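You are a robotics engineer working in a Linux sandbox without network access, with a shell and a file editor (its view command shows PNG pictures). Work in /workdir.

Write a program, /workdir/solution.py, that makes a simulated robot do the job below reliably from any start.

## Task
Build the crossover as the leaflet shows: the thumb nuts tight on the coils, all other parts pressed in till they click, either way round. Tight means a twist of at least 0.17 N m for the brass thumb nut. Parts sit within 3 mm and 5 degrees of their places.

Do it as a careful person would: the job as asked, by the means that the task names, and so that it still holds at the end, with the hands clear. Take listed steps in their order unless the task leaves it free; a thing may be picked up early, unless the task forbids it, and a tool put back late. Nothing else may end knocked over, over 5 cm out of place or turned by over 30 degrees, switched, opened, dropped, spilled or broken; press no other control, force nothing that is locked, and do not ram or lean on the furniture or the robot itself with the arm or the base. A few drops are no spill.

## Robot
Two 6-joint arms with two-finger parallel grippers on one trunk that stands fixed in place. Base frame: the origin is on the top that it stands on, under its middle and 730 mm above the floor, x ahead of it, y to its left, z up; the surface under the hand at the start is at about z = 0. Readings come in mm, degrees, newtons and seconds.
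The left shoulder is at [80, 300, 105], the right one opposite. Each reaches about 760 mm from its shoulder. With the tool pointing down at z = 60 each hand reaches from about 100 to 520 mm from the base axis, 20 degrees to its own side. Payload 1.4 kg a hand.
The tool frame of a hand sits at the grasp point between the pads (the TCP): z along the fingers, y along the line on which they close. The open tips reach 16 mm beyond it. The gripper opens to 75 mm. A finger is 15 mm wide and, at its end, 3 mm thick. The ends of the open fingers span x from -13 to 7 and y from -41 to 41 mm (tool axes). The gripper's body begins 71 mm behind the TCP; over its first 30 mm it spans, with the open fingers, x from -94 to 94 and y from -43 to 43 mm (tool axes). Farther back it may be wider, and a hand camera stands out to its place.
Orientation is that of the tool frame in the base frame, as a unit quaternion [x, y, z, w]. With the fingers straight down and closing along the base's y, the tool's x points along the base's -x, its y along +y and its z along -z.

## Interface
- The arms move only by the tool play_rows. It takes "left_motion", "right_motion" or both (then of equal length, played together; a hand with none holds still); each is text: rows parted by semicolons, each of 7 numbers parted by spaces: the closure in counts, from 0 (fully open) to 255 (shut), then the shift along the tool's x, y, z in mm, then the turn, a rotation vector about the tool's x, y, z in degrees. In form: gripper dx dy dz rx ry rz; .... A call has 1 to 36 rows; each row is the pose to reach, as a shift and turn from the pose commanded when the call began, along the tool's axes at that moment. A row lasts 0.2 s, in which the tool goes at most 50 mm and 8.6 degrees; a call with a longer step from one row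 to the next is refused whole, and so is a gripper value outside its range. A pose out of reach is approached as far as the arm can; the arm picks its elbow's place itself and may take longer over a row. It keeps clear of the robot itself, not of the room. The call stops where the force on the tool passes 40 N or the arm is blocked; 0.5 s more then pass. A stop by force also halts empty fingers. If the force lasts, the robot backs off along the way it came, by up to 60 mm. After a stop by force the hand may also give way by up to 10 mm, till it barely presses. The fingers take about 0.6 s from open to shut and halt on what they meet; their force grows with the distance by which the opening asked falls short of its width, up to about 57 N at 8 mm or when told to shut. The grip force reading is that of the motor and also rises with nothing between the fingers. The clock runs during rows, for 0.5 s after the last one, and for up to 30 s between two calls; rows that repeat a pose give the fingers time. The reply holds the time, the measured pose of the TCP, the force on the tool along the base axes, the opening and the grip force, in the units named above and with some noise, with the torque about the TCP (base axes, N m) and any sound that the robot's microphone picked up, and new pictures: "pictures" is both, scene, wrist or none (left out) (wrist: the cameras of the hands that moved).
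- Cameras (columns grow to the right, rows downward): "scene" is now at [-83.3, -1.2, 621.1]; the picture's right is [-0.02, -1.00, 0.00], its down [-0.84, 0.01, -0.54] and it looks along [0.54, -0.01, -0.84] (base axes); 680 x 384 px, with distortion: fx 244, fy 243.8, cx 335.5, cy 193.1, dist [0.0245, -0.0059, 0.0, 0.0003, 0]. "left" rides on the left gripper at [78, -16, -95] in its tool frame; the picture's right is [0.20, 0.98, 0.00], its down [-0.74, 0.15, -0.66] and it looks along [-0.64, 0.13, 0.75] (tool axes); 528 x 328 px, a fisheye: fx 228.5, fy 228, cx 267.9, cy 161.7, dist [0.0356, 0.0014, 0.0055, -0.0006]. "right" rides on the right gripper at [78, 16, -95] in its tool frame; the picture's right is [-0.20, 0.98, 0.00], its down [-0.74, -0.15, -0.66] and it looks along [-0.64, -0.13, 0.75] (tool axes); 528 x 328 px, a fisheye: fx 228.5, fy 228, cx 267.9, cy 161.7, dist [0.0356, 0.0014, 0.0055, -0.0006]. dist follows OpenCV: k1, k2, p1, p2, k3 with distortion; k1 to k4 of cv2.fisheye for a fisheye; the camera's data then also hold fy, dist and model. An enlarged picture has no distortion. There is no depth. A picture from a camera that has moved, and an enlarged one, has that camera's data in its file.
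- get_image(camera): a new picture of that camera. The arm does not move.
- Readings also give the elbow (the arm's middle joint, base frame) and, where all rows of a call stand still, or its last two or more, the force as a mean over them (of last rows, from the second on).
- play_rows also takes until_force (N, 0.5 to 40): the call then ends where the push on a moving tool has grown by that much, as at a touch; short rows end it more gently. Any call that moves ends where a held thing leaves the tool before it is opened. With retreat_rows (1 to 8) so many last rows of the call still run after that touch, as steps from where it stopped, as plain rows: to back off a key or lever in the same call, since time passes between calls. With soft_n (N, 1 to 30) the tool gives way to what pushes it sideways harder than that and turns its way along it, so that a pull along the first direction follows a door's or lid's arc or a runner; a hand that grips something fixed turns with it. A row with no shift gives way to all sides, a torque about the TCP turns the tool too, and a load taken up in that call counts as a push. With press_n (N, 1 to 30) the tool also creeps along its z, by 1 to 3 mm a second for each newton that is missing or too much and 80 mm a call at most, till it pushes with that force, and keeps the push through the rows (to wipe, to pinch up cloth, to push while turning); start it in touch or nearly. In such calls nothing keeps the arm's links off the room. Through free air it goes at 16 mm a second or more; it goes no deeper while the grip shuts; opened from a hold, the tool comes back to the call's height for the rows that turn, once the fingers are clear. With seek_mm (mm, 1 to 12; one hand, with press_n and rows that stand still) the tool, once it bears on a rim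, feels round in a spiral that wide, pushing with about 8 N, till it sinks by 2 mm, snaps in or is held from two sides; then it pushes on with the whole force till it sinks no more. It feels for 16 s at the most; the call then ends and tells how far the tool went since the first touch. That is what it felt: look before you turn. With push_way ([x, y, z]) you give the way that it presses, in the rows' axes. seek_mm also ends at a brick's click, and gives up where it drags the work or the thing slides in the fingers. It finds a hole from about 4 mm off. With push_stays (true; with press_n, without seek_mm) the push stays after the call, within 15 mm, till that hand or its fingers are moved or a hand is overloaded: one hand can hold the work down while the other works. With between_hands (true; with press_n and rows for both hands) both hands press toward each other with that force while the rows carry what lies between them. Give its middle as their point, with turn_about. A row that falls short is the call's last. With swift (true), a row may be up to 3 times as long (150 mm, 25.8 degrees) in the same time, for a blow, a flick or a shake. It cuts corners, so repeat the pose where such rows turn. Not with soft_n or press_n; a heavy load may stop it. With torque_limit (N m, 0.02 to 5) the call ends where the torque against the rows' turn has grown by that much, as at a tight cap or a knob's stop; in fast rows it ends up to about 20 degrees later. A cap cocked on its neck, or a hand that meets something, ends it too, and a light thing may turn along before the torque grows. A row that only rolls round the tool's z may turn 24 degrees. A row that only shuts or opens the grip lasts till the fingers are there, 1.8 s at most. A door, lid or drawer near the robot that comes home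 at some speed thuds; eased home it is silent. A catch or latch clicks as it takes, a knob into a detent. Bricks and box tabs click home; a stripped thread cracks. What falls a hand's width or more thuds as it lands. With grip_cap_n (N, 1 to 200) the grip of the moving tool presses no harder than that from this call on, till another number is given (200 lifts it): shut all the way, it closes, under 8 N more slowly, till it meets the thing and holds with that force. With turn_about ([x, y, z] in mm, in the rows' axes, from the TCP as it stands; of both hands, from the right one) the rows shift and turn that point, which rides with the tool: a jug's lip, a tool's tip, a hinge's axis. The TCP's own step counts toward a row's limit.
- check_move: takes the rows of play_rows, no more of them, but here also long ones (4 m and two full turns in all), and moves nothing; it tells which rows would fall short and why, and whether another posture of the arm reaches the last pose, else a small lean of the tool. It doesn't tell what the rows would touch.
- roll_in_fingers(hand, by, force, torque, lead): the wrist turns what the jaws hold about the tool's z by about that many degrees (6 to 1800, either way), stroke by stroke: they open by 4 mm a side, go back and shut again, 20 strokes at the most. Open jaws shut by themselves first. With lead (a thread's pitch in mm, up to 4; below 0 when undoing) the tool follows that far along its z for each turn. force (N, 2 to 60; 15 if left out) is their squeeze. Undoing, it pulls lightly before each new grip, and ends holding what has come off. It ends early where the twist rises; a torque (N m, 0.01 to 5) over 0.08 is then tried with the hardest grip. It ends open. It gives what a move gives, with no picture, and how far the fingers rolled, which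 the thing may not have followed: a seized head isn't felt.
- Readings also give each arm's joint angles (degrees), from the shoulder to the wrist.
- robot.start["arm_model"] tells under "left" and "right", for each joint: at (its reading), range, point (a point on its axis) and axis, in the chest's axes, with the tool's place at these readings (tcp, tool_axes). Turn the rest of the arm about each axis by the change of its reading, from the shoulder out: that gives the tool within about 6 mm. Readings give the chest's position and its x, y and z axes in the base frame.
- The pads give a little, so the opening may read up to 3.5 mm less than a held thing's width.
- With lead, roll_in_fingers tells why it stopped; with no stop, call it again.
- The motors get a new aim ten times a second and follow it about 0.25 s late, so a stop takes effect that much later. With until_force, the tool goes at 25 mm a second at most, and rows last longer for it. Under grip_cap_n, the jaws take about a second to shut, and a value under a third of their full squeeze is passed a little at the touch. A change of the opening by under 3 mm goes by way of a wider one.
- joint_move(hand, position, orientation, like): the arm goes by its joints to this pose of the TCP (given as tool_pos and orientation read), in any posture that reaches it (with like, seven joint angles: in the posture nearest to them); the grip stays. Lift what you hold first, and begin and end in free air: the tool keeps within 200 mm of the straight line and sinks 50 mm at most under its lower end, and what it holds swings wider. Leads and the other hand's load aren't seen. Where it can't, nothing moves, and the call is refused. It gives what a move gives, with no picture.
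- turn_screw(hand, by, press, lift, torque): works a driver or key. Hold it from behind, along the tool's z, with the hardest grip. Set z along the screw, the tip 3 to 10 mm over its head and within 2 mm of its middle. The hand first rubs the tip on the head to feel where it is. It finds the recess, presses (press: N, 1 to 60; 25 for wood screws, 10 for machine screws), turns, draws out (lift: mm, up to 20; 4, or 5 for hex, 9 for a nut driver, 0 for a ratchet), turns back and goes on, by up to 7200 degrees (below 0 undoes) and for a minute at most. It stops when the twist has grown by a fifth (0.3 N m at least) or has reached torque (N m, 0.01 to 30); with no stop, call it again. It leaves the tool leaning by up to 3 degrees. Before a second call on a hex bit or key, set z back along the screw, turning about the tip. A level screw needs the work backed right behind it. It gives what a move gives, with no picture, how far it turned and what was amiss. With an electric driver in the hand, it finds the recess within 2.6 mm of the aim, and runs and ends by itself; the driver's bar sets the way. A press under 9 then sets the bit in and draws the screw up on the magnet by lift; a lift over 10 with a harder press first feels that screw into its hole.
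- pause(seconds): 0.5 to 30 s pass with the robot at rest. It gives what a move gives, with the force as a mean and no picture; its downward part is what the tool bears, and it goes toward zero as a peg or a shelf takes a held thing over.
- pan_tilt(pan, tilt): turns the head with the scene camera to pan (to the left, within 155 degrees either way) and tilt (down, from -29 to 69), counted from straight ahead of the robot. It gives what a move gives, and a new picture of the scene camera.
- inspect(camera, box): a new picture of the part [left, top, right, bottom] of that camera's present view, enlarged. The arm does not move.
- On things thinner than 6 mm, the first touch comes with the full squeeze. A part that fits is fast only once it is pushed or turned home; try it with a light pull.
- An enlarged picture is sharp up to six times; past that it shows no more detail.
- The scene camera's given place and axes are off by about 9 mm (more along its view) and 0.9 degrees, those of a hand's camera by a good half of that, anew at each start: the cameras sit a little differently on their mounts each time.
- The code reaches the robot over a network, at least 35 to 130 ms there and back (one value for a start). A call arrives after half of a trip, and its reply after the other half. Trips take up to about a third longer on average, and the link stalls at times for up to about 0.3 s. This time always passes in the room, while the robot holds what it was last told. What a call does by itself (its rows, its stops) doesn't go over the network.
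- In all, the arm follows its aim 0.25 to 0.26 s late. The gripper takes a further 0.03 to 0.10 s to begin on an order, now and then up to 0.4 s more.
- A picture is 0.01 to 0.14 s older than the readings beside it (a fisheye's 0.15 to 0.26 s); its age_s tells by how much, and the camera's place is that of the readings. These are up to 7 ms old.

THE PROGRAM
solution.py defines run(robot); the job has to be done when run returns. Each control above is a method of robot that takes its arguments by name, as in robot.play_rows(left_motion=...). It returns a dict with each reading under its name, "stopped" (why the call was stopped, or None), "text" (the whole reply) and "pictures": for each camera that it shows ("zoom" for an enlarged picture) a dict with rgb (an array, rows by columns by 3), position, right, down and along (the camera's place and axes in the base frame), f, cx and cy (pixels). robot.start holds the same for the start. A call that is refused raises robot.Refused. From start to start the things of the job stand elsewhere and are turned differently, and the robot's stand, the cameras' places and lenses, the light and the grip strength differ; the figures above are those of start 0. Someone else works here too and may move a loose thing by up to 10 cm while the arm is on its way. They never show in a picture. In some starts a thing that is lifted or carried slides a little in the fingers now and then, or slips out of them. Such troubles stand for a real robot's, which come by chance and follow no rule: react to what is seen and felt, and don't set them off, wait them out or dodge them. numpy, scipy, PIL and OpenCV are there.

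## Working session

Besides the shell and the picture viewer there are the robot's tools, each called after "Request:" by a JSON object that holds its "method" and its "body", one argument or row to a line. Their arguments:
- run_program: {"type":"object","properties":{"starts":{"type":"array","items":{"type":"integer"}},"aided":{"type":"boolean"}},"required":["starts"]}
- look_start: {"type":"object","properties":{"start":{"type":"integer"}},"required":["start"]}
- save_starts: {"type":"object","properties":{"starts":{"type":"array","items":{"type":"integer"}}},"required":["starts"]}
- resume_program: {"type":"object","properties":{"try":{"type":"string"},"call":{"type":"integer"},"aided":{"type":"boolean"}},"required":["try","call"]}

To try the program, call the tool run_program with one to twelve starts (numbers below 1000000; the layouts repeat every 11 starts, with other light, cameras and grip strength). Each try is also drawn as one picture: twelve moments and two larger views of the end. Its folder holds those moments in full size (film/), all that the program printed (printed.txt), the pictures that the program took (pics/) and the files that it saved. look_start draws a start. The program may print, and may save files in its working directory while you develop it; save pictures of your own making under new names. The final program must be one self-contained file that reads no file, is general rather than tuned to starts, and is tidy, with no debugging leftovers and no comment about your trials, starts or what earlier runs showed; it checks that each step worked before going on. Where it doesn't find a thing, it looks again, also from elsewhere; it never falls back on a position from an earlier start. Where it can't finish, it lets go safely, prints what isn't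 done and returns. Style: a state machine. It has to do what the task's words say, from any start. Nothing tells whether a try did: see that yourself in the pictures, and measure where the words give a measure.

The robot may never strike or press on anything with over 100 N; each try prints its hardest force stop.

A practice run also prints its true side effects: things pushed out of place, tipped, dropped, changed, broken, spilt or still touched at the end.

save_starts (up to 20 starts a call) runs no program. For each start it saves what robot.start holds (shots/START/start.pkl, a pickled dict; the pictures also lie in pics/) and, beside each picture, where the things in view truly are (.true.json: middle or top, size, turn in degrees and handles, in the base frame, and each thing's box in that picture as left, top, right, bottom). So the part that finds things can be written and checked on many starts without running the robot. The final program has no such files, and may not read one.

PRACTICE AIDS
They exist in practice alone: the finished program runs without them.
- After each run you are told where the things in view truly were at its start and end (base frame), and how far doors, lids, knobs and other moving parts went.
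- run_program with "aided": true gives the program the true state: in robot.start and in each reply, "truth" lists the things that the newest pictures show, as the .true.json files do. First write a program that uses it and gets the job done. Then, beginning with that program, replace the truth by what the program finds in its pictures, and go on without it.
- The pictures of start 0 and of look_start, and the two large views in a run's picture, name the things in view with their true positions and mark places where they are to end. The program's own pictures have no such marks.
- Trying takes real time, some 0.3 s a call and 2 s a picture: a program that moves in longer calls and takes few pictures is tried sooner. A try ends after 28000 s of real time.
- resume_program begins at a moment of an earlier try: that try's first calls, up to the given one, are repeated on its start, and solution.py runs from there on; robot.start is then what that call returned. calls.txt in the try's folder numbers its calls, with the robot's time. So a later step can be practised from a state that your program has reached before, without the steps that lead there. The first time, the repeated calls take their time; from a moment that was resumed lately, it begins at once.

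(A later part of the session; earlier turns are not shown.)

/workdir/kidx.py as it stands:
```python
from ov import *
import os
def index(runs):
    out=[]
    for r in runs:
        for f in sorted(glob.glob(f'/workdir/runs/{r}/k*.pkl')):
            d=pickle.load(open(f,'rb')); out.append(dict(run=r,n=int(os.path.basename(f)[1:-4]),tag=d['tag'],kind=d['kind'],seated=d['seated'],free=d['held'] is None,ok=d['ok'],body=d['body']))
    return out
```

```bash
cd /workdir && grep -n -B14 -A22 "TROUBLE" runs/037_start206/log.txt | cut -c1-230 | head -150
```

```text
73- [  0.    -0.01   0.     0.08   0.18   0.04]
74- [ -0.05  -0.03   0.02  -0.05  -0.01  -0.05]
75- [-13.07 -12.83  -1.77   0.13  -0.66  -0.47]
76- [ -1.39   0.21   0.12   0.27  -1.16  -0.03]]
77-[choose] t=97 real=241 call=42
78-  plan large coil [180. 290.   0.   0.  15.   0.] left 58 73.0 [177. 290.  11.   0. -15.  -0.] cost 8.0 False [-126.   20.    8.   -0.    7.   -0.]
79-[look] t=97 real=248 call=42
80-  travel right share 0 spare 58.0
81-  travel left share 0 spare 10.2  #16
82-  size cue large coil [ 1.4   0.26 -1.74]
83-  seen 0.91 0.93 [ 7.13  5.33 -2.24] tilt 12.7
84-  plan large coil [187. 295.  -2.  -0.  13.   0.] left 58 73.0 [184. 295.   9.  -0. -17.   0.] cost 8.4 False [-126.   20.    8.    0.    7.    0.]
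85-[grasp] t=112 real=280 call=46
86-  down [-0.73 -0.13 -0.58]
87:TROUBLE the fingers are 0 mm apart on a part 58 mm wide
88-[recover] t=127 real=292 call=52
89-[survey] t=131 real=295 call=55
90-  travel left share 0 spare 91.4
91-  overview 0.89 [ 6.69  0.13 -4.55 -0.35 -0.28 -0.03]
92-  found 15 of 15 [('medium coil', [-0.0, 294.0, 2.0]), ('yellow capacitor', [69.0, -393.0, 0.0]), ('blue capacitor', [-112.0, -346.0, 9.0]), ('small coil', [-76.0, 359.0, -0.0]), ('red capacitor', [119.0, -182.0, 6.0]), ('black
93-[calibrate] t=136 real=338 call=64
94-[choose] t=136 real=338 call=64
95-  plan large coil [245. 334.  -7.   0.   0.   0.] left 58 73.0 [239. 335.   3.  -4. -30. -15.] cost 13.3 False [-126.   20.    8.    1.    7.   15.]
96-[look] t=136 real=344 call=64
97-  travel left share 0 spare 10.0  #18
98-  size cue large coil [ 3.69 -0.64 -3.31]
99-  seen 0.93 0.9 [-2.21 -0.01 -1.92] tilt 0.1
100-  plan large coil [243. 334.  -9.  -0.  -0.  -0.] left 58 73.0 [237. 335.   1.  -4. -30. -15.] cost 13.4 False [-126.   20.    8.    1.    7.   15.]
101-[grasp] t=162 real=372 call=66
102-  down [-0.13  0.04 -0.06]
103-  near ['0.62/16', '0.62/16', '0.79/49'] moved [-0.24 -0.15  1.17] turned [ 0.32 -0.85 -0.18]   #19
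104-  held [-1.37 -0.09  0.02] [-0.01  0.03  0.  ]
105-[set_down] t=179 real=388 call=75
106-  travel left share 0.08 spare 1.1
107-  near ['0.56/10', '0.56/10', '0.49/-3'] moved [-1.82  0.35  2.08] turned [ 0.05 -2.91 -0.03]   #20
108-  held [ 0.   -0.02  0.27] [-0.08  0.04  0.01]
109-[choose] t=190 real=402 call=81
--
186-  home [-0.41  0.13  0.06  0.05 -0.04  0.  ]
187-[placed] t=258 real=544 call=127
188-[done] t=258 real=544 call=127
189-[choose] t=258 real=544 call=127
190-  plan small coil [-76. 359.  -0.   0.  -0.   0.] left 38 53.0 [-73. 353.  15.  12.  20. -59.] cost 4.3 True [ 40. -60.  11.   0.   0.   0.]
191-[look] t=258 real=544 call=127
192-  travel left share 0 spare 2.0  #41
193-  size cue small coil [-0.04  0.02  0.25]
194-  seen 0.93 0.95 [-1.03  0.03  0.29] tilt 0.1
195-  plan small coil [-77. 359.   0.  -0.  -0.  -0.] left 38 53.0 [-74. 354.  14.  12.  20. -59.] cost 4.5 True [ 40. -60.  11.   0.   0.   0.]
196-[grasp] t=262 real=553 call=129
197-  down [0.46 0.09 0.74]
198-  near ['0.79/63', '0.79/63', '0.79/59'] moved [-0.16 -0.07  0.16] turned [ 0.23 -0.34  0.1 ]   #42
199-  held [-0.07 -0.09 -0.01] [-0.01 -0.01 -0.  ]
200:TROUBLE the fingers are 0 mm apart on a part 38 mm wide
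201-[recover] t=271 real=565 call=134
202-    ! {'stopped': 'stopped in row 2 (left hand): the held thing left the tool; the commanded pose is now the measured one'}
203:TROUBLE the left arm was stopped: stopped in row 2 (left hand): the held thing left the tool; the commanded pose is now the measured one
204-[recover] t=271 real=565 call=135
205-[survey] t=275 real=569 call=138
206-  travel left share 0 spare 62.7
207-  overview 0.81 [ 4.45  0.56 -6.48 -0.39 -0.03  0.07]
208-  found 13 of 13 [('yellow capacitor', [69.0, -394.0, 0.0]), ('blue capacitor', [-113.0, -346.0, 9.0]), ('small coil', [-73.0, 360.0, -0.0]), ('red capacitor', [118.0, -182.0, 6.0]), ('black capacitor', [-17.0, -389.0, -7.0]),
209-[calibrate] t=280 real=602 call=147
210-[choose] t=280 real=602 call=147
211-  plan small coil [-73. 360.  -0.   0.  -0.   0.] left 38 53.0 [-69. 354.  15.  12.  20. -59.] cost 7.5 True [ 40. -60.  11.   0.   0.   0.]
212-[look] t=280 real=606 call=147
213-  travel left share 0 spare 2.0  #44
214-  size cue small coil [-0.04  0.02  0.25]
215-  seen 0.97 0.98 [-1.48  0.2   0.33] tilt 0.1
216-  plan small coil [-74. 360.   0.  -0.  -0.  -0.] left 38 53.0 [-71. 355.  14.  12.  20. -59.] cost 7.5 True [ 40. -60.  11.   0.   0.   0.]
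217-[grasp] t=303 real=630 call=149
218-  down [0.2  0.45 0.74]
219-  near ['0.77/60', '0.77/60', '0.75/56'] moved [-0.1  -0.08 -0.06] turned [ 0.17 -0.51  0.07]   #45
220-  held [-0.01 -0.14  0.02] [-0.03 -0.03  0.  ]
221-[carry] t=319 real=645 call=155
222-  facing 0.49619850714060554
223-  travel left share 0 spare 2.0
224-[align] t=322 real=649 call=156
225-  register 0.88 1570 [ 0.52  0.76 -0.05 -0.32  0.05 -0.04]  #46
```

```bash
cd /workdir && awk '/TROUBLE/{f=1} f' runs/037_start210/log.txt | cut -c1-260 | head -150; grep -n -B22 -m1 "TROUBLE" runs/037_start210/log.txt | cut -c1-260
```

```text
TROUBLE the fingers are 0 mm apart on a part 25 mm wide
[recover] t=263 real=553 call=128
    ! {'stopped': 'stopped in row 1 (left hand): the held thing left the tool; the commanded pose is now the measured one'}
TROUBLE the left arm was stopped: stopped in row 1 (left hand): the held thing left the tool; the commanded pose is now the measured one
[recover] t=264 real=554 call=129
[survey] t=267 real=557 call=132
  travel left share 0 spare 46.8
  overview 0.82 [ 6.93  0.81 -9.85 -0.28  0.13 -0.01]
  found 11 of 12 [('yellow capacitor', [-18.0, -341.0, 11.0]), ('blue capacitor', [154.0, -393.0, -2.0]), ('red capacitor', [55.0, -258.0, 6.0]), ('black capacitor', [68.0, -331.0, 4.0]), ('thumb nut', [-119.0, 106.0, -2.0]), ('thumb nut', [-151.0, 171.0, 1.0]
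[calibrate] t=273 real=596 call=141
[choose] t=273 real=596 call=141
  plan thumb nut [-119.  106.   -2.   -0.   -0.    0.] left 25 40.0 [-119.  106.   14.   -0.   -0.  -15.] cost 0.6 True [40. 85. 40.  0.  0.  0.]
  plan thumb nut [-151.  171.    1.   76.  -57.  -57.] left 25 40.0 [-160.  168.   11.    4.  -30.   16.] cost 12.7 False [-101.  299.    0.    5.   20.  149.]
[look] t=273 real=605 call=141
  travel left share 0 spare 20.4  #52
  size cue thumb nut [ 0.47 -0.01 -0.88]
  seen 0.73 0.91 [-2.73  0.45 -0.48] tilt 0.0
  plan thumb nut [-122.  107.   -2.    0.   -0.    0.] left 25 40.0 [-122.  107.   13.    0.   -0.  -30.] cost 0.6 True [40. 85. 40.  0.  0.  0.]
[grasp] t=302 real=624 call=143
  down [ 0.36 -0.45 -0.2 ]
  near ['0.75/23', '0.75/23', '0.73/22'] moved [-1.45  0.11 -0.11] turned [ 0.24 -0.43  0.  ]   #53
  held [ 1.39 -0.65  0.02] [-0.03 -0.04 -0.  ]
[carry] t=311 real=636 call=149
  facing 2.029808908568982e-06
  travel left share 0 spare 2.0
[align] t=314 real=640 call=150
  register 0.83 1167 [ 0.38  0.04  0.21 -0.03  0.07 -0.11]  #54
  near ['0.55/4', '0.55/4', '0.59/9'] moved [ 0.27 -0.05 -0.27] turned [ 0.21 -1.55  0.  ]   #55
  held [-0.02  0.01 -0.06] [ 0.05 -0.05  0.  ]
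  offset [0.44 0.16] height 27.0
  register 0.82 1196 [ 0.13  0.24  0.75 -0.01 -0.02  0.08]  #56
  near ['0.54/4', '0.54/4', '0.59/8'] moved [ 0.26 -0.07 -0.32] turned [ 0.59 -1.69 -0.  ]   #57
  held [ 0.01 -0.   -0.01] [ 0.04 -0.06 -0.  ]
  offset [-0.7   0.57] height 17.2
[insert] t=316 real=647 call=153
  entered -5.6 aim [0. 0.] offset [-0.04  0.71] False
  register 0.87 1310 [-0.18 -0.51  0.38  0.05 -0.08  0.11]  #58
  near ['0.54/2', '0.54/2', '0.54/3'] moved [ 0.6  -0.13 -1.01] turned [ 0.93 -0.09  0.  ]   #59
  held [-0.01  0.01  0.27] [-0.01 -0.01 -0.  ]
  depth 4.9 4.9 offset [-0.2   0.24] 0.38
[lower] t=319 real=654 call=155
[release] t=319 real=654 call=155
  register 0.87 1281 [ 0.02  0.12 -0.08  0.05 -0.05 -0.06]  #60
  near ['0.60/12', '0.60/12', '0.61/14'] moved [ 0.11  0.21 -0.26] turned [-0.55 -0.17  0.  ]   #61
  home [-0.2   0.12  0.19 -0.01  0.02 -0.  ]
[placed] t=323 real=662 call=158
[tighten] t=323 real=662 call=158
  travel left share 0 spare 2.0
  register 0.79 1152 [ 0.1  -0.73  1.1   0.22 -0.09 -0.16]  #62
  near ['0.58/8', '0.59/8', '0.61/11'] moved [ 0.31  0.3  -3.63] turned [ 1.59  1.62 -0.02]   #63
  nut above 6.2
  stroke 5.52 twist 0.03 at [-0.23  0.25  7.27] 23.8
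  stroke 4.87 twist -0.01 at [-0.15  0.71  3.78] 23.7
  stroke 4.23 twist 0.01 at [-0.85  0.05  3.36] 23.5
  stroke 3.58 twist 0.01 at [-1.05  0.28  2.71] 23.5
  stroke 2.94 twist 0.02 at [-0.87  0.51  2.12] 23.8
  stroke 2.29 twist 0.01 at [-0.85  0.14  1.89] 23.7
  stroke 1.64 twist 0.03 at [-0.73  0.01  0.5 ] 23.2
  snug 1 0.03
  snug 30 0.01
  snug 31 0.05
  stroke 1.0 twist 0.05 at [-1.58 -1.49  0.88] 23.7
  snug 1 0.02
  snug 30 -0.02
  snug 31 -0.03
  stroke 0.35 twist -0.03 at [-0.44 -0.38 -0.91] 23.9
  snug 1 0.04
    ! {'stopped': 'stopped in row 12 (left hand): the torque grew by the amount asked; the commanded pose is now the measured one'}
  snug 12 0.11
    ! {'stopped': 'stopped in row 2 (left hand): the torque grew by the amount asked; the commanded pose is now the measured one'}
  snug 14 0.23
  snug 15 0.37
  register 0.91 1265 [-0.09  0.89 -0.9  -0.23 -0.46  0.51]  #64
  near ['0.65/20', '0.65/20', '0.64/19'] moved [-1.19  0.4   5.  ] turned [-0.08  2.99  0.01]   #65
  nut above -0.1
[done] t=447 real=902 call=216
[choose] t=447 real=902 call=216
  plan thumb nut [-151.  171.    1.   76.  -57.  -57.] left 25 40.0 [-160.  168.   11.    4.  -30.   16.] cost 12.5 False [-126.  101.    0.   15.   -0.   -0.]
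[look] t=447 real=908 call=216
  travel left share 0 spare 2.0  #66
  size cue thumb nut [ 0.86  0.47 -0.78]
  seen 0.88 0.77 [-6.66  1.34 -0.31] tilt 62.6
  plan thumb nut [-158.  172.    1.   60.   19.  -13.] left 25 40.0 [-157.  164.   13.   21.   18.  -75.] cost 10.8 False [-127.   20.   -1.    4.    7.   60.]
[look] t=456 real=928 call=218
  travel left share 0.5 spare 2.4  #67
  size cue thumb nut [-0.2   0.1   0.97]
  seen 0.69 0.79 [-1.5   1.03  1.09] tilt 89.9
  plan thumb nut [-159.  173.    2.   85.   31.   -9.] left 25 40.0 [-159.  168.   13.    9.    3.  -76.] cost 19.3 False [-126.   20.    1.   -0.  105.   91.]
[grasp] t=471 real=947 call=220
  down [-0.59  0.63 -0.56]
  near ['0.36/-23', '0.33/-25', '0.88/43'] moved [-0.27  0.97  3.89] turned [ -0.46 -28.41   1.32] TURNED  #68
  held [ 0.02 -0.57  0.16] [-27.34  -7.06  -3.37]
[set_down] t=487 real=965 call=227
  travel left share 0.5 spare 9.4
    ! {'stopped': 'stopped in row 14 (left hand): the held thing left the tool; the commanded pose is now the measured one', 'heard': 'thud'}
TROUBLE the left arm was stopped: stopped in row 14 (left hand): the held thing left the tool; the commanded pose is now the measured one
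[recover] t=490 real=968 call=228
[survey] t=492 real=970 call=230
  travel left share 0 spare 115.8
  overview 0.81 [ 6.87  1.32 -9.39 -0.33  0.14 -0.16]
  found 10 of 11 [('yellow capacitor', [-17.0, -341.0, 11.0]), ('blue capacitor', [155.0, -393.0, -2.0]), ('red capacitor', [55.0, -258.0, 6.0]), ('black capacitor', [68.0, -331.0, 4.0]), ('terminal block', [-109.0, -337.0, -1.0]), ('terminal block', [-189.0, 
[calibrate] t=497 real=1000 call=239
[choose] t=497 real=1000 call=239
  plan thumb nut [162. 356.  -1. -10.  23.   0.] left 25 40.0 [161. 356.  14.  -2. -13.  16.] cost 9.5 False [-127.   20.   -1.   -1.    7.  -15.]
[look] t=497 real=1007 call=239
  travel left share 0 spare 18.4  #70
  size cue thumb nut [ 0.84  0.42 -1.17]
  seen 0.8 0.95 [ 13.27  12.05 -10.94] tilt 9.0
  plan thumb nut [175. 368. -12.   0.   9.  -1.] left 25 40.0 [173. 366.   3.   4. -14.  13.] cost 3.8 True [40.  8. 36.  0.  0.  0.]
[look] t=525 real=1030 call=241
  travel left share 0 spare 19.7  #71
  size cue thumb nut [ 0.55  0.3  -0.78]
  seen 0.89 0.91 [ 0.36 -0.72  0.14] tilt 9.1
  plan thumb nut [175. 367. -12.   0.   9.  -1.] left 25 40.0 [ 177.  362.    4.   13.   22. -106.] cost 5.6 True [40.  8. 36.  0.  0.  0.]
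[look] t=529 real=1044 call=243
  travel left share 0.16 spare 20.0  #72
  size cue thumb nut [-0.25 -0.58 -2.93]
  seen 0.84 0.97 [ 0.42 -0.5  -2.44] tilt 0.0
  plan thumb nut [176. 366. -14.   0.   0.  -1.] left 25 40.0 [173. 366.   1.   2. -15.  14.] cost 5.7 True [40.  8. 36.  0.  0.  0.]
[look] t=544 real=1066 call=245
  travel left share 0.16 spare 16.0  #73
  size cue thumb nut [ 0.14  0.07 -0.19]
  seen 0.86 0.95 [0.14 0.72 2.79] tilt 8.8
  plan thumb nut [176. 367. -11.   0.   9.  -1.] left 25 40.0 [ 177.  362.    5.   13.   22. -106.] cost 8.5 True [40.  8. 36.  0.  0.  0.]
[look] t=559 real=1089 call=247
  travel left share 0.16 spare 14.2  #74
  size cue thumb nut [-0.29 -0.73 -3.41]
  seen 0.85 0.97 [-0.38 -0.38 -3.23] tilt 0.0
  plan thumb nut [176. 367. -15.   0.   0.  -1.] left 25 40.0 [173. 366.   0.   2. -15.  14.] cost 8.7 True [40.  8. 36.  0.  0.  0.]
[look] t=574 real=1108 call=249
  travel left share 0.16 spare 15.5  #75
  size cue thumb nut [ 0.43  0.21 -0.58]
  seen 0.85 0.95 [0.08 0.96 3.02] tilt 9.0
  plan thumb nut [176. 368. -12.  -0.   9.  -1.] left 25 40.0 [ 177.  363.    4.   12.   22. -106.] cost 11.6 True [40.  8. 36.  0.  0.  0.]
TROUBLE there is no grasp for the thumb nut
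[recover] t=587 real=1130 call=251
[survey] t=598 real=1137 call=252
  travel left share 0 spare 55.4
  overview 0.83 [ 7.81  3.   -7.54 -0.4  -0.08 -0.21]
  found 11 of 11 [('yellow capacitor', [-17.0, -341.0, 11.0]), ('blue capacitor', [155.0, -393.0, -2.0]), ('red capacitor', [55.0, -257.0, 6.0]), ('black capacitor', [69.0, -331.0, 4.0]), ('terminal block', [-108.0, -337.0, -1.0]), ('terminal block', [-188.0, 
[calibrate] t=603 real=1175 call=261
[choose] t=603 real=1175 call=261
  plan thumb nut [-197.  162.  -10.   90.    2.    2.] left 25 40.0 [-199.  149.    2.   40.   18.  -79.] cost 17.4 False [-127.   20.    0.   10.   13.   75.]
  plan thumb nut [166. 359.  -2.   0.  -0.  -1.] left 25 40.0 [ 165.  357.   14.    7.    5. -106.] cost 1.4 True [40.  8. 36.  0.  0.  0.]
[look] t=603 real=1182 call=261
  travel left share 0 spare 20.2  #77
  size cue thumb nut [ 0.04 -0.24 -0.71]
  seen 0.8 0.98 [ 9.68  9.45 -9.81] tilt 11.2
  plan thumb nut [176. 368. -11.   3.  11.  -1.] left 25 40.0 [ 177.  361.    4.   20.   31. -106.] cost 8.7 False [-126.   20.   -2.   -0.   -0.  150.]
[look] t=637 real=1215 call=263
199-  depth 10.6 10.9 offset [-0.69  0.56] 0.22
200-[lower] t=239 real=513 call=115
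201-  lowered 8.2 offset [-0.36  0.64]
202-  lowered -0.1 offset [-0.41  0.63]
203-[release] t=243 real=520 call=117
204-  register 0.74 825 [-0.38 -0.7   0.08 -0.12  0.05 -0.06]  #47
205-  near ['0.88/97', '0.88/97', '0.89/97'] moved [ 1.04  0.59 -1.07] turned [-0.22 -0.63 -0.03]   #48
206-  home [-0.82 -0.03  0.13  0.06  0.   -0.  ]
207-[placed] t=247 real=527 call=120
208-[done] t=247 real=527 call=120
209-[choose] t=247 real=527 call=120
210-  plan thumb nut [-163.  186.   -2.   -0.   -0.    0.] left 25 40.0 [-163.  186.   14.   -0.   -0.  -75.] cost 0.4 True [40. 85. 40.  0.  0.  0.]
211-  plan thumb nut [-119.  106.   -2.   -0.   -0.    0.] left 25 40.0 [-119.  106.   14.   -0.   -0.    0.] cost 0.4 True [40. 85. 40.  0.  0.  0.]
212-[look] t=247 real=528 call=120
213-  travel left share 0.08 spare 2.0  #49
214-  size cue thumb nut [ 0.24 -0.41 -0.88]
215-  seen 0.83 0.95 [-1.    0.4  -0.39] tilt 0.1
216-  plan thumb nut [-164.  186.   -2.    0.    0.    0.] left 25 40.0 [-164.  186.   14.    0.    0.  -90.] cost 0.6 True [40. 85. 40.  0.  0.  0.]
217-[grasp] t=253 real=540 call=122
218-  down [-0.19 -0.11  0.27]
219-  near ['0.76/28', '0.76/28', '0.80/33'] moved [ 0.16  0.1  -0.23] turned [ 0.53  1.79 -0.  ]   #50
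220-  held [ 0.14 -0.01  0.01] [0.01 0.02 0.  ]
221:TROUBLE the fingers are 0 mm apart on a part 25 mm wide
```

```bash
cd /workdir && awk '/TROUBLE/{f=1} f' runs/037_start210/log.txt | cut -c1-220 | sed -n '150,300p'; cat crops.py | head -30
```

```text
[look] t=637 real=1215 call=263
  travel left share 0 spare 21.4  #78
  size cue thumb nut [-0.29 -0.21 -2.73]
  seen 0.92 0.99 [ 0.74 -1.44 -2.6 ] tilt 0.0
  plan thumb nut [176. 367. -14.  -0.   0.  -1.] left 25 40.0 [173. 366.   1.   2. -15.  14.] cost 4.2 True [40.  8. 36.  0.  0.  0.]
[look] t=648 real=1226 call=265
  travel left share 0.16 spare 13.1  #79
  size cue thumb nut [ 0.14  0.07 -0.19]
  seen 0.86 0.95 [-0.48  0.73  2.58] tilt 9.2
  plan thumb nut [176. 367. -11.   0.   9.  -1.] left 25 40.0 [ 177.  363.    3.   13.   23. -106.] cost 7.1 True [40.  8. 36.  0.  0.  0.]
[look] t=656 real=1241 call=267
  travel left share 0.16 spare 14.6  #80
  size cue thumb nut [-0.22 -0.53 -2.43]
  seen 0.81 0.97 [-0.18 -0.65 -2.58] tilt 0.1
  plan thumb nut [176. 367. -14.   0.   0.  -1.] left 25 40.0 [173. 366.   1.   2. -15.  14.] cost 7.2 True [40.  8. 36.  0.  0.  0.]
[look] t=669 real=1261 call=269
  travel left share 0.16 spare 14.6  #81
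  size cue thumb nut [ 0.71  0.34 -0.97]
  seen 0.85 0.96 [0.06 0.08 2.22] tilt 9.3
  plan thumb nut [176. 367. -12.   0.   9.  -1.] left 25 40.0 [ 177.  362.    4.   12.   22. -106.] cost 10.1 True [40.  8. 36.  0.  0.  0.]
[look] t=683 real=1282 call=271
  travel left share 0.16 spare 15.9  #82
  size cue thumb nut [-0.28 -0.63 -2.92]
  seen 0.82 0.97 [-0.19 -0.41 -2.55] tilt 0.0
  plan thumb nut [175. 366. -14.   0.   0.  -1.] left 25 40.0 [173. 366.   1.   2. -15.  14.] cost 10.2 True [40.  8. 36.  0.  0.  0.]
TROUBLE there is no grasp for the thumb nut
[recover] t=699 real=1303 call=273
[survey] t=708 real=1309 call=274
  travel left share 0 spare 39.4
  overview 0.82 [  3.25   0.27 -10.72  -0.31  -0.23  -0.19]
  found 11 of 11 [('yellow capacitor', [-16.0, -341.0, 11.0]), ('blue capacitor', [154.0, -392.0, -2.0]), ('red capacitor', [55.0, -257.0, 6.0]), ('black capacitor', [68.0, -330.0, 4.0]), ('terminal block', [-107.0, -337
[calibrate] t=714 real=1343 call=283
[choose] t=714 real=1343 call=283
  plan thumb nut [-195.  161.  -10.   49.  -94.  -94.] left 25 40.0 [-198.  159.    2.   19.   10.  -32.] cost 19.3 False [-126.   20.    1.   73.  -56.  -35.]
  plan thumb nut [156. 352.   2.  -8.  25.  -1.] left 25 40.0 [155. 350.  16.   9. -17.  27.] cost 11.6 False [-127.   20.    0.   -4.   15.  -30.]
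[look] t=714 real=1358 call=283
  travel left share 0 spare 18.0  #84
  size cue thumb nut [-1.05 -0.97  1.4 ]
  seen 0.73 0.45 [ 18.92  15.82 -12.49] tilt 8.2
  plan thumb nut [175. 368. -11.   1.   8.  -2.] left 25 40.0 [174. 365.   4.   8. -14.  27.] cost 3.5 True [40.  8. 36.  0.  0.  0.]
[look] t=748 real=1382 call=285
  travel left share 0 spare 20.0  #85
  size cue thumb nut [-1.19 -1.14  1.88]
  seen 0.78 0.49 [-0.32 -0.77  0.23] tilt 8.2
  plan thumb nut [175. 367. -10.  -0.   8.  -2.] left 25 40.0 [173. 366.   5.   3. -14.  13.] cost 4.4 True [40.  8. 36.  0.  0.  0.]
[grasp] t=752 real=1389 call=287
  down [0.76 0.36 2.34]
  near ['0.79/24', '0.79/24', '0.79/25'] moved [-0.75  0.33  2.76] turned [ 0.3   0.48 -0.13]   #86
  held [-1.42 -0.62 -0.05] [-0.01  0.03  0.  ]
[carry] t=765 real=1404 call=297
  facing 1.2138493126334662
  travel left share 0 spare 2.0
[align] t=768 real=1407 call=298
  register 0.86 1553 [-0.17 -0.85  1.07  0.27 -0.16 -0.03]  #87
  near ['0.73/30', '0.73/30', '0.71/27'] moved [-2.4   0.52  3.69] turned [ 0.14  2.94 -0.06]   #88
  held [-0.14 -0.07 -0.25] [-0.03 -0.    0.  ]
  offset [-0.77 -1.81] height 21.4
  register 0.85 1340 [ 0.17  0.27  0.06 -0.1   0.    0.15]  #89
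  near ['0.75/29', '0.75/30', '0.72/26'] moved [-2.39  0.66  3.37] turned [-0.18  2.84  0.07]   #90
  held [ 0.    0.   -0.02] [-0.02 -0.01 -0.  ]
  offset [1.54 1.37] height 16.7
[insert] t=771 real=1416 call=301
  entered 2.4 aim [0. 0.] offset [0.42 0.28] False
  register 0.84 1265 [ 0.69  0.79  0.13  0.03 -0.02  0.2 ]  #91
  near ['0.75/30', '0.75/30', '0.73/28'] moved [-2.47  0.66  3.43] turned [-0.17  2.82  0.07]   #92
  held [-0.   -0.    0.01] [-0.03 -0.01 -0.  ]
  depth -2.1 -2.5 offset [1.13 1.07] 0.5
[missed] t=774 real=1423 call=303
  MISS [ 2.93 -2.63]
[insert] t=774 real=1423 call=303
  entered -5.9 aim [0. 0.] offset [ 1.07 -0.66] False
  register 0.82 1179 [-0.48 -0.8  -0.18 -0.05 -0.05 -0.24]  #93
  near ['0.71/27', '0.72/28', '0.72/29'] moved [ 0.05 -0.02 -0.07] turned [ 0.03 -1.37 -0.01]   #94
  held [-0. -0. -0.] [-0.09 -0.03 -0.  ]
  depth 5.1 6.0 offset [ 0.59 -1.51] 0
[lower] t=779 real=1435 call=307
[release] t=779 real=1435 call=307
  register 0.84 1209 [-0.13  0.13 -0.31 -0.08 -0.17  0.07]  #95
  near ['0.75/35', '0.75/35', '0.76/36'] moved [-0.63  0.02  0.96] turned [-0.5  -1.77  0.2 ]   #96
  home [-0.14 -0.07 -0.07 -0.06 -0.02  0.  ]
[placed] t=784 real=1444 call=310
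[tighten] t=784 real=1445 call=310
  travel left share 0.08 spare 2.7
  register 0.82 1384 [-0.01 -0.73  0.06  0.11  0.21  0.07]  #97
  near ['0.61/15', '0.61/15', '0.61/16'] moved [-0.08 -0.02 -3.86] turned [-0.44  0.14  0.06]   #98
  nut above 6.3
  stroke 5.67 twist 0.0 at [0.85 0.86 6.67] 23.5
  stroke 5.07 twist 0.01 at [0.42 1.03 3.95] 23.8
  stroke 4.46 twist 0.04 at [0.4  0.21 3.87] 23.8
  stroke 3.86 twist 0.01 at [0.22 0.02 4.52] 23.7
  stroke 3.25 twist 0.02 at [0.18 0.2  3.19] 23.4
  stroke 2.65 twist -0.01 at [0.75 0.83 3.06] 23.6
  stroke 2.04 twist -0.01 at [0.94 0.64 1.87] 23.9
  stroke 1.44 twist 0.03 at [0.68 0.55 1.1 ] 23.7
  snug 1 0.06
  snug 28 0.0
  snug 29 0.02
  stroke 0.84 twist 0.02 at [0.26 0.41 0.19] 23.4
  snug 1 -0.02
  snug 28 0.01
  snug 29 0.03
  stroke 0.23 twist 0.03 at [ 0.17  0.38 -0.23] 23.5
  snug 1 0.08
    ! {'stopped': 'stopped in row 3 (left hand): the torque grew by the amount asked; the commanded pose is now the measured one'}
  snug 4 0.33
  register 0.84 1176 [-0.63 -0.05  0.44 -0.38 -0.07 -0.11]  #99
  near ['0.63/20', '0.63/20', '0.63/21'] moved [ 1.43 -0.1   0.38] turned [ 0.55 -0.5  -0.06]   #100
  nut above 0.8
[done] t=911 real=1711 call=367
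[choose] t=911 real=1711 call=367
  plan thumb nut [-195.  161.  -10.   49.  -94.  -94.] left 25 40.0 [-198.  159.    2.   19.   10.  -32.] cost 19.4 False [-126.   20.    1.   73.  -56.  -35.]
[look] t=911 real=1719 call=367
  travel left share 0.08 spare 2.0  #101
  size cue thumb nut [ 3.53  1.29 -6.78]
  seen 0.47 0.74 [-0.23  5.55 -3.9 ] tilt 90.0
  plan thumb nut [-195.  167.  -14.   90.   -9.   -9.] left 25 40.0 [-198.  153.   -4.   40.   32.  -96.] cost 16.9 False [-127.   20.    0.   12.   12.   89.]
[look] t=923 real=1739 call=369
  travel left share 0.08 spare -0.4  #102
  size cue thumb nut [-0.31 -0.22  2.47]
  seen 0.73 0.8 [-2.36 -1.23  5.4 ] tilt 89.9
  plan thumb nut [-198.  166.   -8.   57.   86.   86.] left 25 40.0 [-193.  168.    3.   -2.    7.   23.] cost 20.6 False [-126.   20.    1.   30.  110.  110.]
[look] t=933 real=1758 call=371
  travel left share 0.3 spare 5.6  #103
  size cue thumb nut [ 2.86  2.08 -8.28]
  seen 0.5 0.75 [ 0.36 -1.88 -6.43] tilt 90.0
  plan thumb nut [-197.  164.  -15.   90.   -4.   -4.] left 25 40.0 [-199.  151.   -3.   31.   28.  -91.] cost 19.1 False [-127.   20.    0.   12.   12.   89.]
[look] t=947 real=1778 call=373
  travel left share 0.3 spare 4.6  #104
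  size cue thumb nut [-0.52 -0.2   5.22]
  seen 0.73 0.8 [0.08 1.84 8.15] tilt 90.0
  plan thumb nut [-197.  166.   -7.   57.   86.   86.] left 25 40.0 [-186.  174.    6.  -22.   34.   17.] cost 22.0 False [-127.   20.    0.   14.   11.  104.]
[look] t=959 real=1797 call=375
  travel left share 0 spare 2.1  #105
  size cue thumb nut [ 0.38 -0.91 -5.92]
  seen 0.64 0.79 [-1.45 -3.06 -9.2 ] tilt 0.0
  plan thumb nut [-199.  163.  -16.   -0.   -0.  113.] left 25 40.0 [-196.  163.   -1.   -1.   15.    8.] cost 7.1 True [ 40. -60.  32.   0.   0.   0.]
[grasp] t=971 real=1818 call=377
  down [ 0.38  0.01 -0.48]
  near ['0.27/-23', '0.26/-25', '0.50/-2'] moved [-3.15  1.75  0.97] turned [-0.18 32.48  0.  ] TURNED  #106
  held [-1.31  0.52  3.22] [-4.24 32.2   0.06]
[carry] t=988 real=1836 call=384
  facing 0.583647934089121
  travel left share 0.08 spare 2.0
[align] t=991 real=1840 call=385
  register 0.87 1192 [-1.36 -0.37  0.08 -0.02 -0.19 -0.24]  #107
  near ['0.35/-23', '0.35/-23', '0.75/18'] moved [-2.95  1.29  3.78] turned [-2.15 35.88  1.16] TURNED  #108
  held [-0.22 -0.36  2.41] [27.02 23.72  0.02]
  offset [0.23 9.02] height 28.3
[carry] t=991 real=1843 call=386
  facing inf
TROUBLE the thumb nut can't be fitted the way it lies in the fingers
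from kidx import *
def crop(run,n,size=380,r=None,raw=True):
    d=load_k(run,n); k=KN[d['kind']]; b=d['B'].pose if d['B'] else None; v=d['view']
    if b is None: im=cv2.resize(np.ascontiguousarray(v.rgb[:,:,::-1]),(size,size))
    else:
        r=r or k.bound+4; z=size/(2*r*v.scale(b[:3,3])); im=cv2.resize(overlay(run,n,z,r,raw),(size,size))
    cv2.putText(im,run[-8:],(3,size-6),0,.5,(255,255,255),1); return im
if __name__=='__main__':
    cols=int(sys.argv[1]); size=int(sys.argv[2]); ims=[]
    for a in sys.argv[3:]:
        if 'start' in a: run=a
        else: ims.append(crop(run,int(a.rstrip('o')),size,raw=not a.endswith('o')))
    mont(ims,cols,'/workdir/v/m.png')
```

```bash
cd /workdir && awk '/TROUBLE/{f=1} f' runs/037_start210/log.txt | cut -c1-220 | sed -n '300,360p'; export OMP_NUM_THREADS=1; python crops.py 4 330 037_start210 70 70o 72 72o 101 101o 105 105o 102o 106o 67o 68o
```

```text
TROUBLE the thumb nut can't be fitted the way it lies in the fingers
[recover] t=991 real=1843 call=386
  travel left share 0 spare 21.0
[survey] t=999 real=1855 call=392
  travel left share 0 spare 37.0
  overview 0.8 [ 7.32  1.33 -9.54 -0.34  0.32 -0.05]
  found 10 of 10 [('yellow capacitor', [-18.0, -341.0, 11.0]), ('blue capacitor', [154.0, -394.0, -2.0]), ('red capacitor', [54.0, -258.0, 6.0]), ('black capacitor', [67.0, -331.0, 4.0]), ('thumb nut', [122.0, 45.0, -2.0
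[calibrate] t=1004 real=1887 call=401
[choose] t=1004 real=1887 call=401
  plan thumb nut [122.  45.  -2.  -0.  -0.  60.] left 25 40.0 [122.  46.  14.  -6.   6.  90.] cost 1.1 True [ 40. -60.  32.   0.   0.   0.]
[look] t=1004 real=1887 call=401
  travel left share 0 spare 20.3  #110
  size cue thumb nut [-0.19  0.42 -1.16]
  seen 0.9 0.87 [-0.61  0.67 -0.59] tilt 0.0
  plan thumb nut [122.  45.  -2.  -0.   0.  60.] left 25 40.0 [122.  47.  13.  -6.   6.  90.] cost 1.1 True [ 40. -60.  32.   0.   0.   0.]
[grasp] t=1022 real=1902 call=403
  down [-0.47  0.15  0.47]
  near ['0.79/28', '0.79/28', '0.78/25'] moved [-1.08  0.22  0.71] turned [0.16 1.48 0.01]   #111
  held [-0.06  0.46  0.02] [-0.01 -0.01  0.  ]
[carry] t=1032 real=1917 call=411
  facing 0.23611638149465192
  travel left share 0 spare 0.2
[align] t=1034 real=1919 call=412
  register 0.82 1426 [-0.05 -0.54  1.41  0.07 -0.05  0.01]  #112
  near ['0.51/-3', '0.51/-3', '0.35/-30'] moved [-0.76  0.07  0.62] turned [ 0.52 25.5   0.05]   #113
  held [0.13 0.01 0.34] [-0.02  0.   -0.  ]
  offset [-0.74 -0.75] height 24.1
  register 0.8 1285 [-0.07 -0.1  -0.06 -0.01 -0.05  0.03]  #114
  near ['0.53/-1', '0.53/-1', '0.35/-28'] moved [-0.61  0.02  0.66] turned [-0.51 24.72 -0.07]   #115
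  held [0.13 0.01 0.07] [-0.03  0.01 -0.  ]
  offset [0.43 0.57] height 17.7
[insert] t=1037 real=1928 call=415
  entered -3.9 aim [0. 0.] offset [0.13 0.37] False
  register 0.8 1224 [-0.11 -0.4   0.08 -0.1  -0.02 -0.02]  #116
  near ['0.50/-3', '0.50/-3', '0.54/3'] moved [ 0.04 -0.02  0.02] turned [ -0.21 -28.59  -0.04]   #117
  held [ 0.01 -0.   -0.09] [-0.02 -0.   -0.  ]
  depth 4.2 3.9 offset [ 0.04 -0.08] 0.25
[lower] t=1040 real=1937 call=417
[release] t=1040 real=1937 call=417
  register 0.8 1189 [ 0.38  0.24 -0.06  0.1  -0.01 -0.  ]  #118
  near ['0.54/2', '0.54/2', '0.59/10'] moved [ 0.2  -0.01 -1.06] turned [-0.25  2.2  -0.03]   #119
  home [-0.    0.01  0.94 -0.02  0.   -0.  ]
[placed] t=1045 real=1948 call=420
[tighten] t=1045 real=1948 call=420
  travel left share 0.08 spare 2.0
  register 0.78 981 [-0.8  -0.45  0.35  0.02  0.33 -0.16]  #120
  near ['0.60/18', '0.60/18', '0.60/18'] moved [ 0.09 -0.18 -4.83] turned [ 0.07 -0.83 -0.02]   #121
  nut above 6.3
  stroke 5.89 twist 0.06 at [-0.72 -0.    4.15] 23.9
  stroke 5.47 twist 0.03 at [-2.54 -2.57  7.58] 23.6
  stroke 5.06 twist 0.02 at [-2.34 -2.88  7.4 ] 23.9
  stroke 4.64 twist 0.02 at [-2.08 -2.31  7.83] 23.7
  stroke 4.22 twist 0.03 at [-2.28 -2.67  7.06] 23.5
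  stroke 3.81 twist 0.04 at [-1.53 -1.76  5.8 ] 23.5
  stroke 3.39 twist 0.03 at [-1.99 -1.88  6.36] 23.6
  stroke 2.97 twist 0.05 at [-2.02 -2.29  5.79] 23.3
  stroke 2.56 twist -0.01 at [-1.92 -2.47  5.3 ] 23.5
  stroke 2.14 twist -0.04 at [-1.92 -1.97  4.54] 23.1
  stroke 1.72 twist 0.05 at [-1.94 -2.11  3.85] 23.4
  stroke 1.31 twist 0.02 at [-1.66 -1.77  3.66] 23.1
  snug 1 0.0
```

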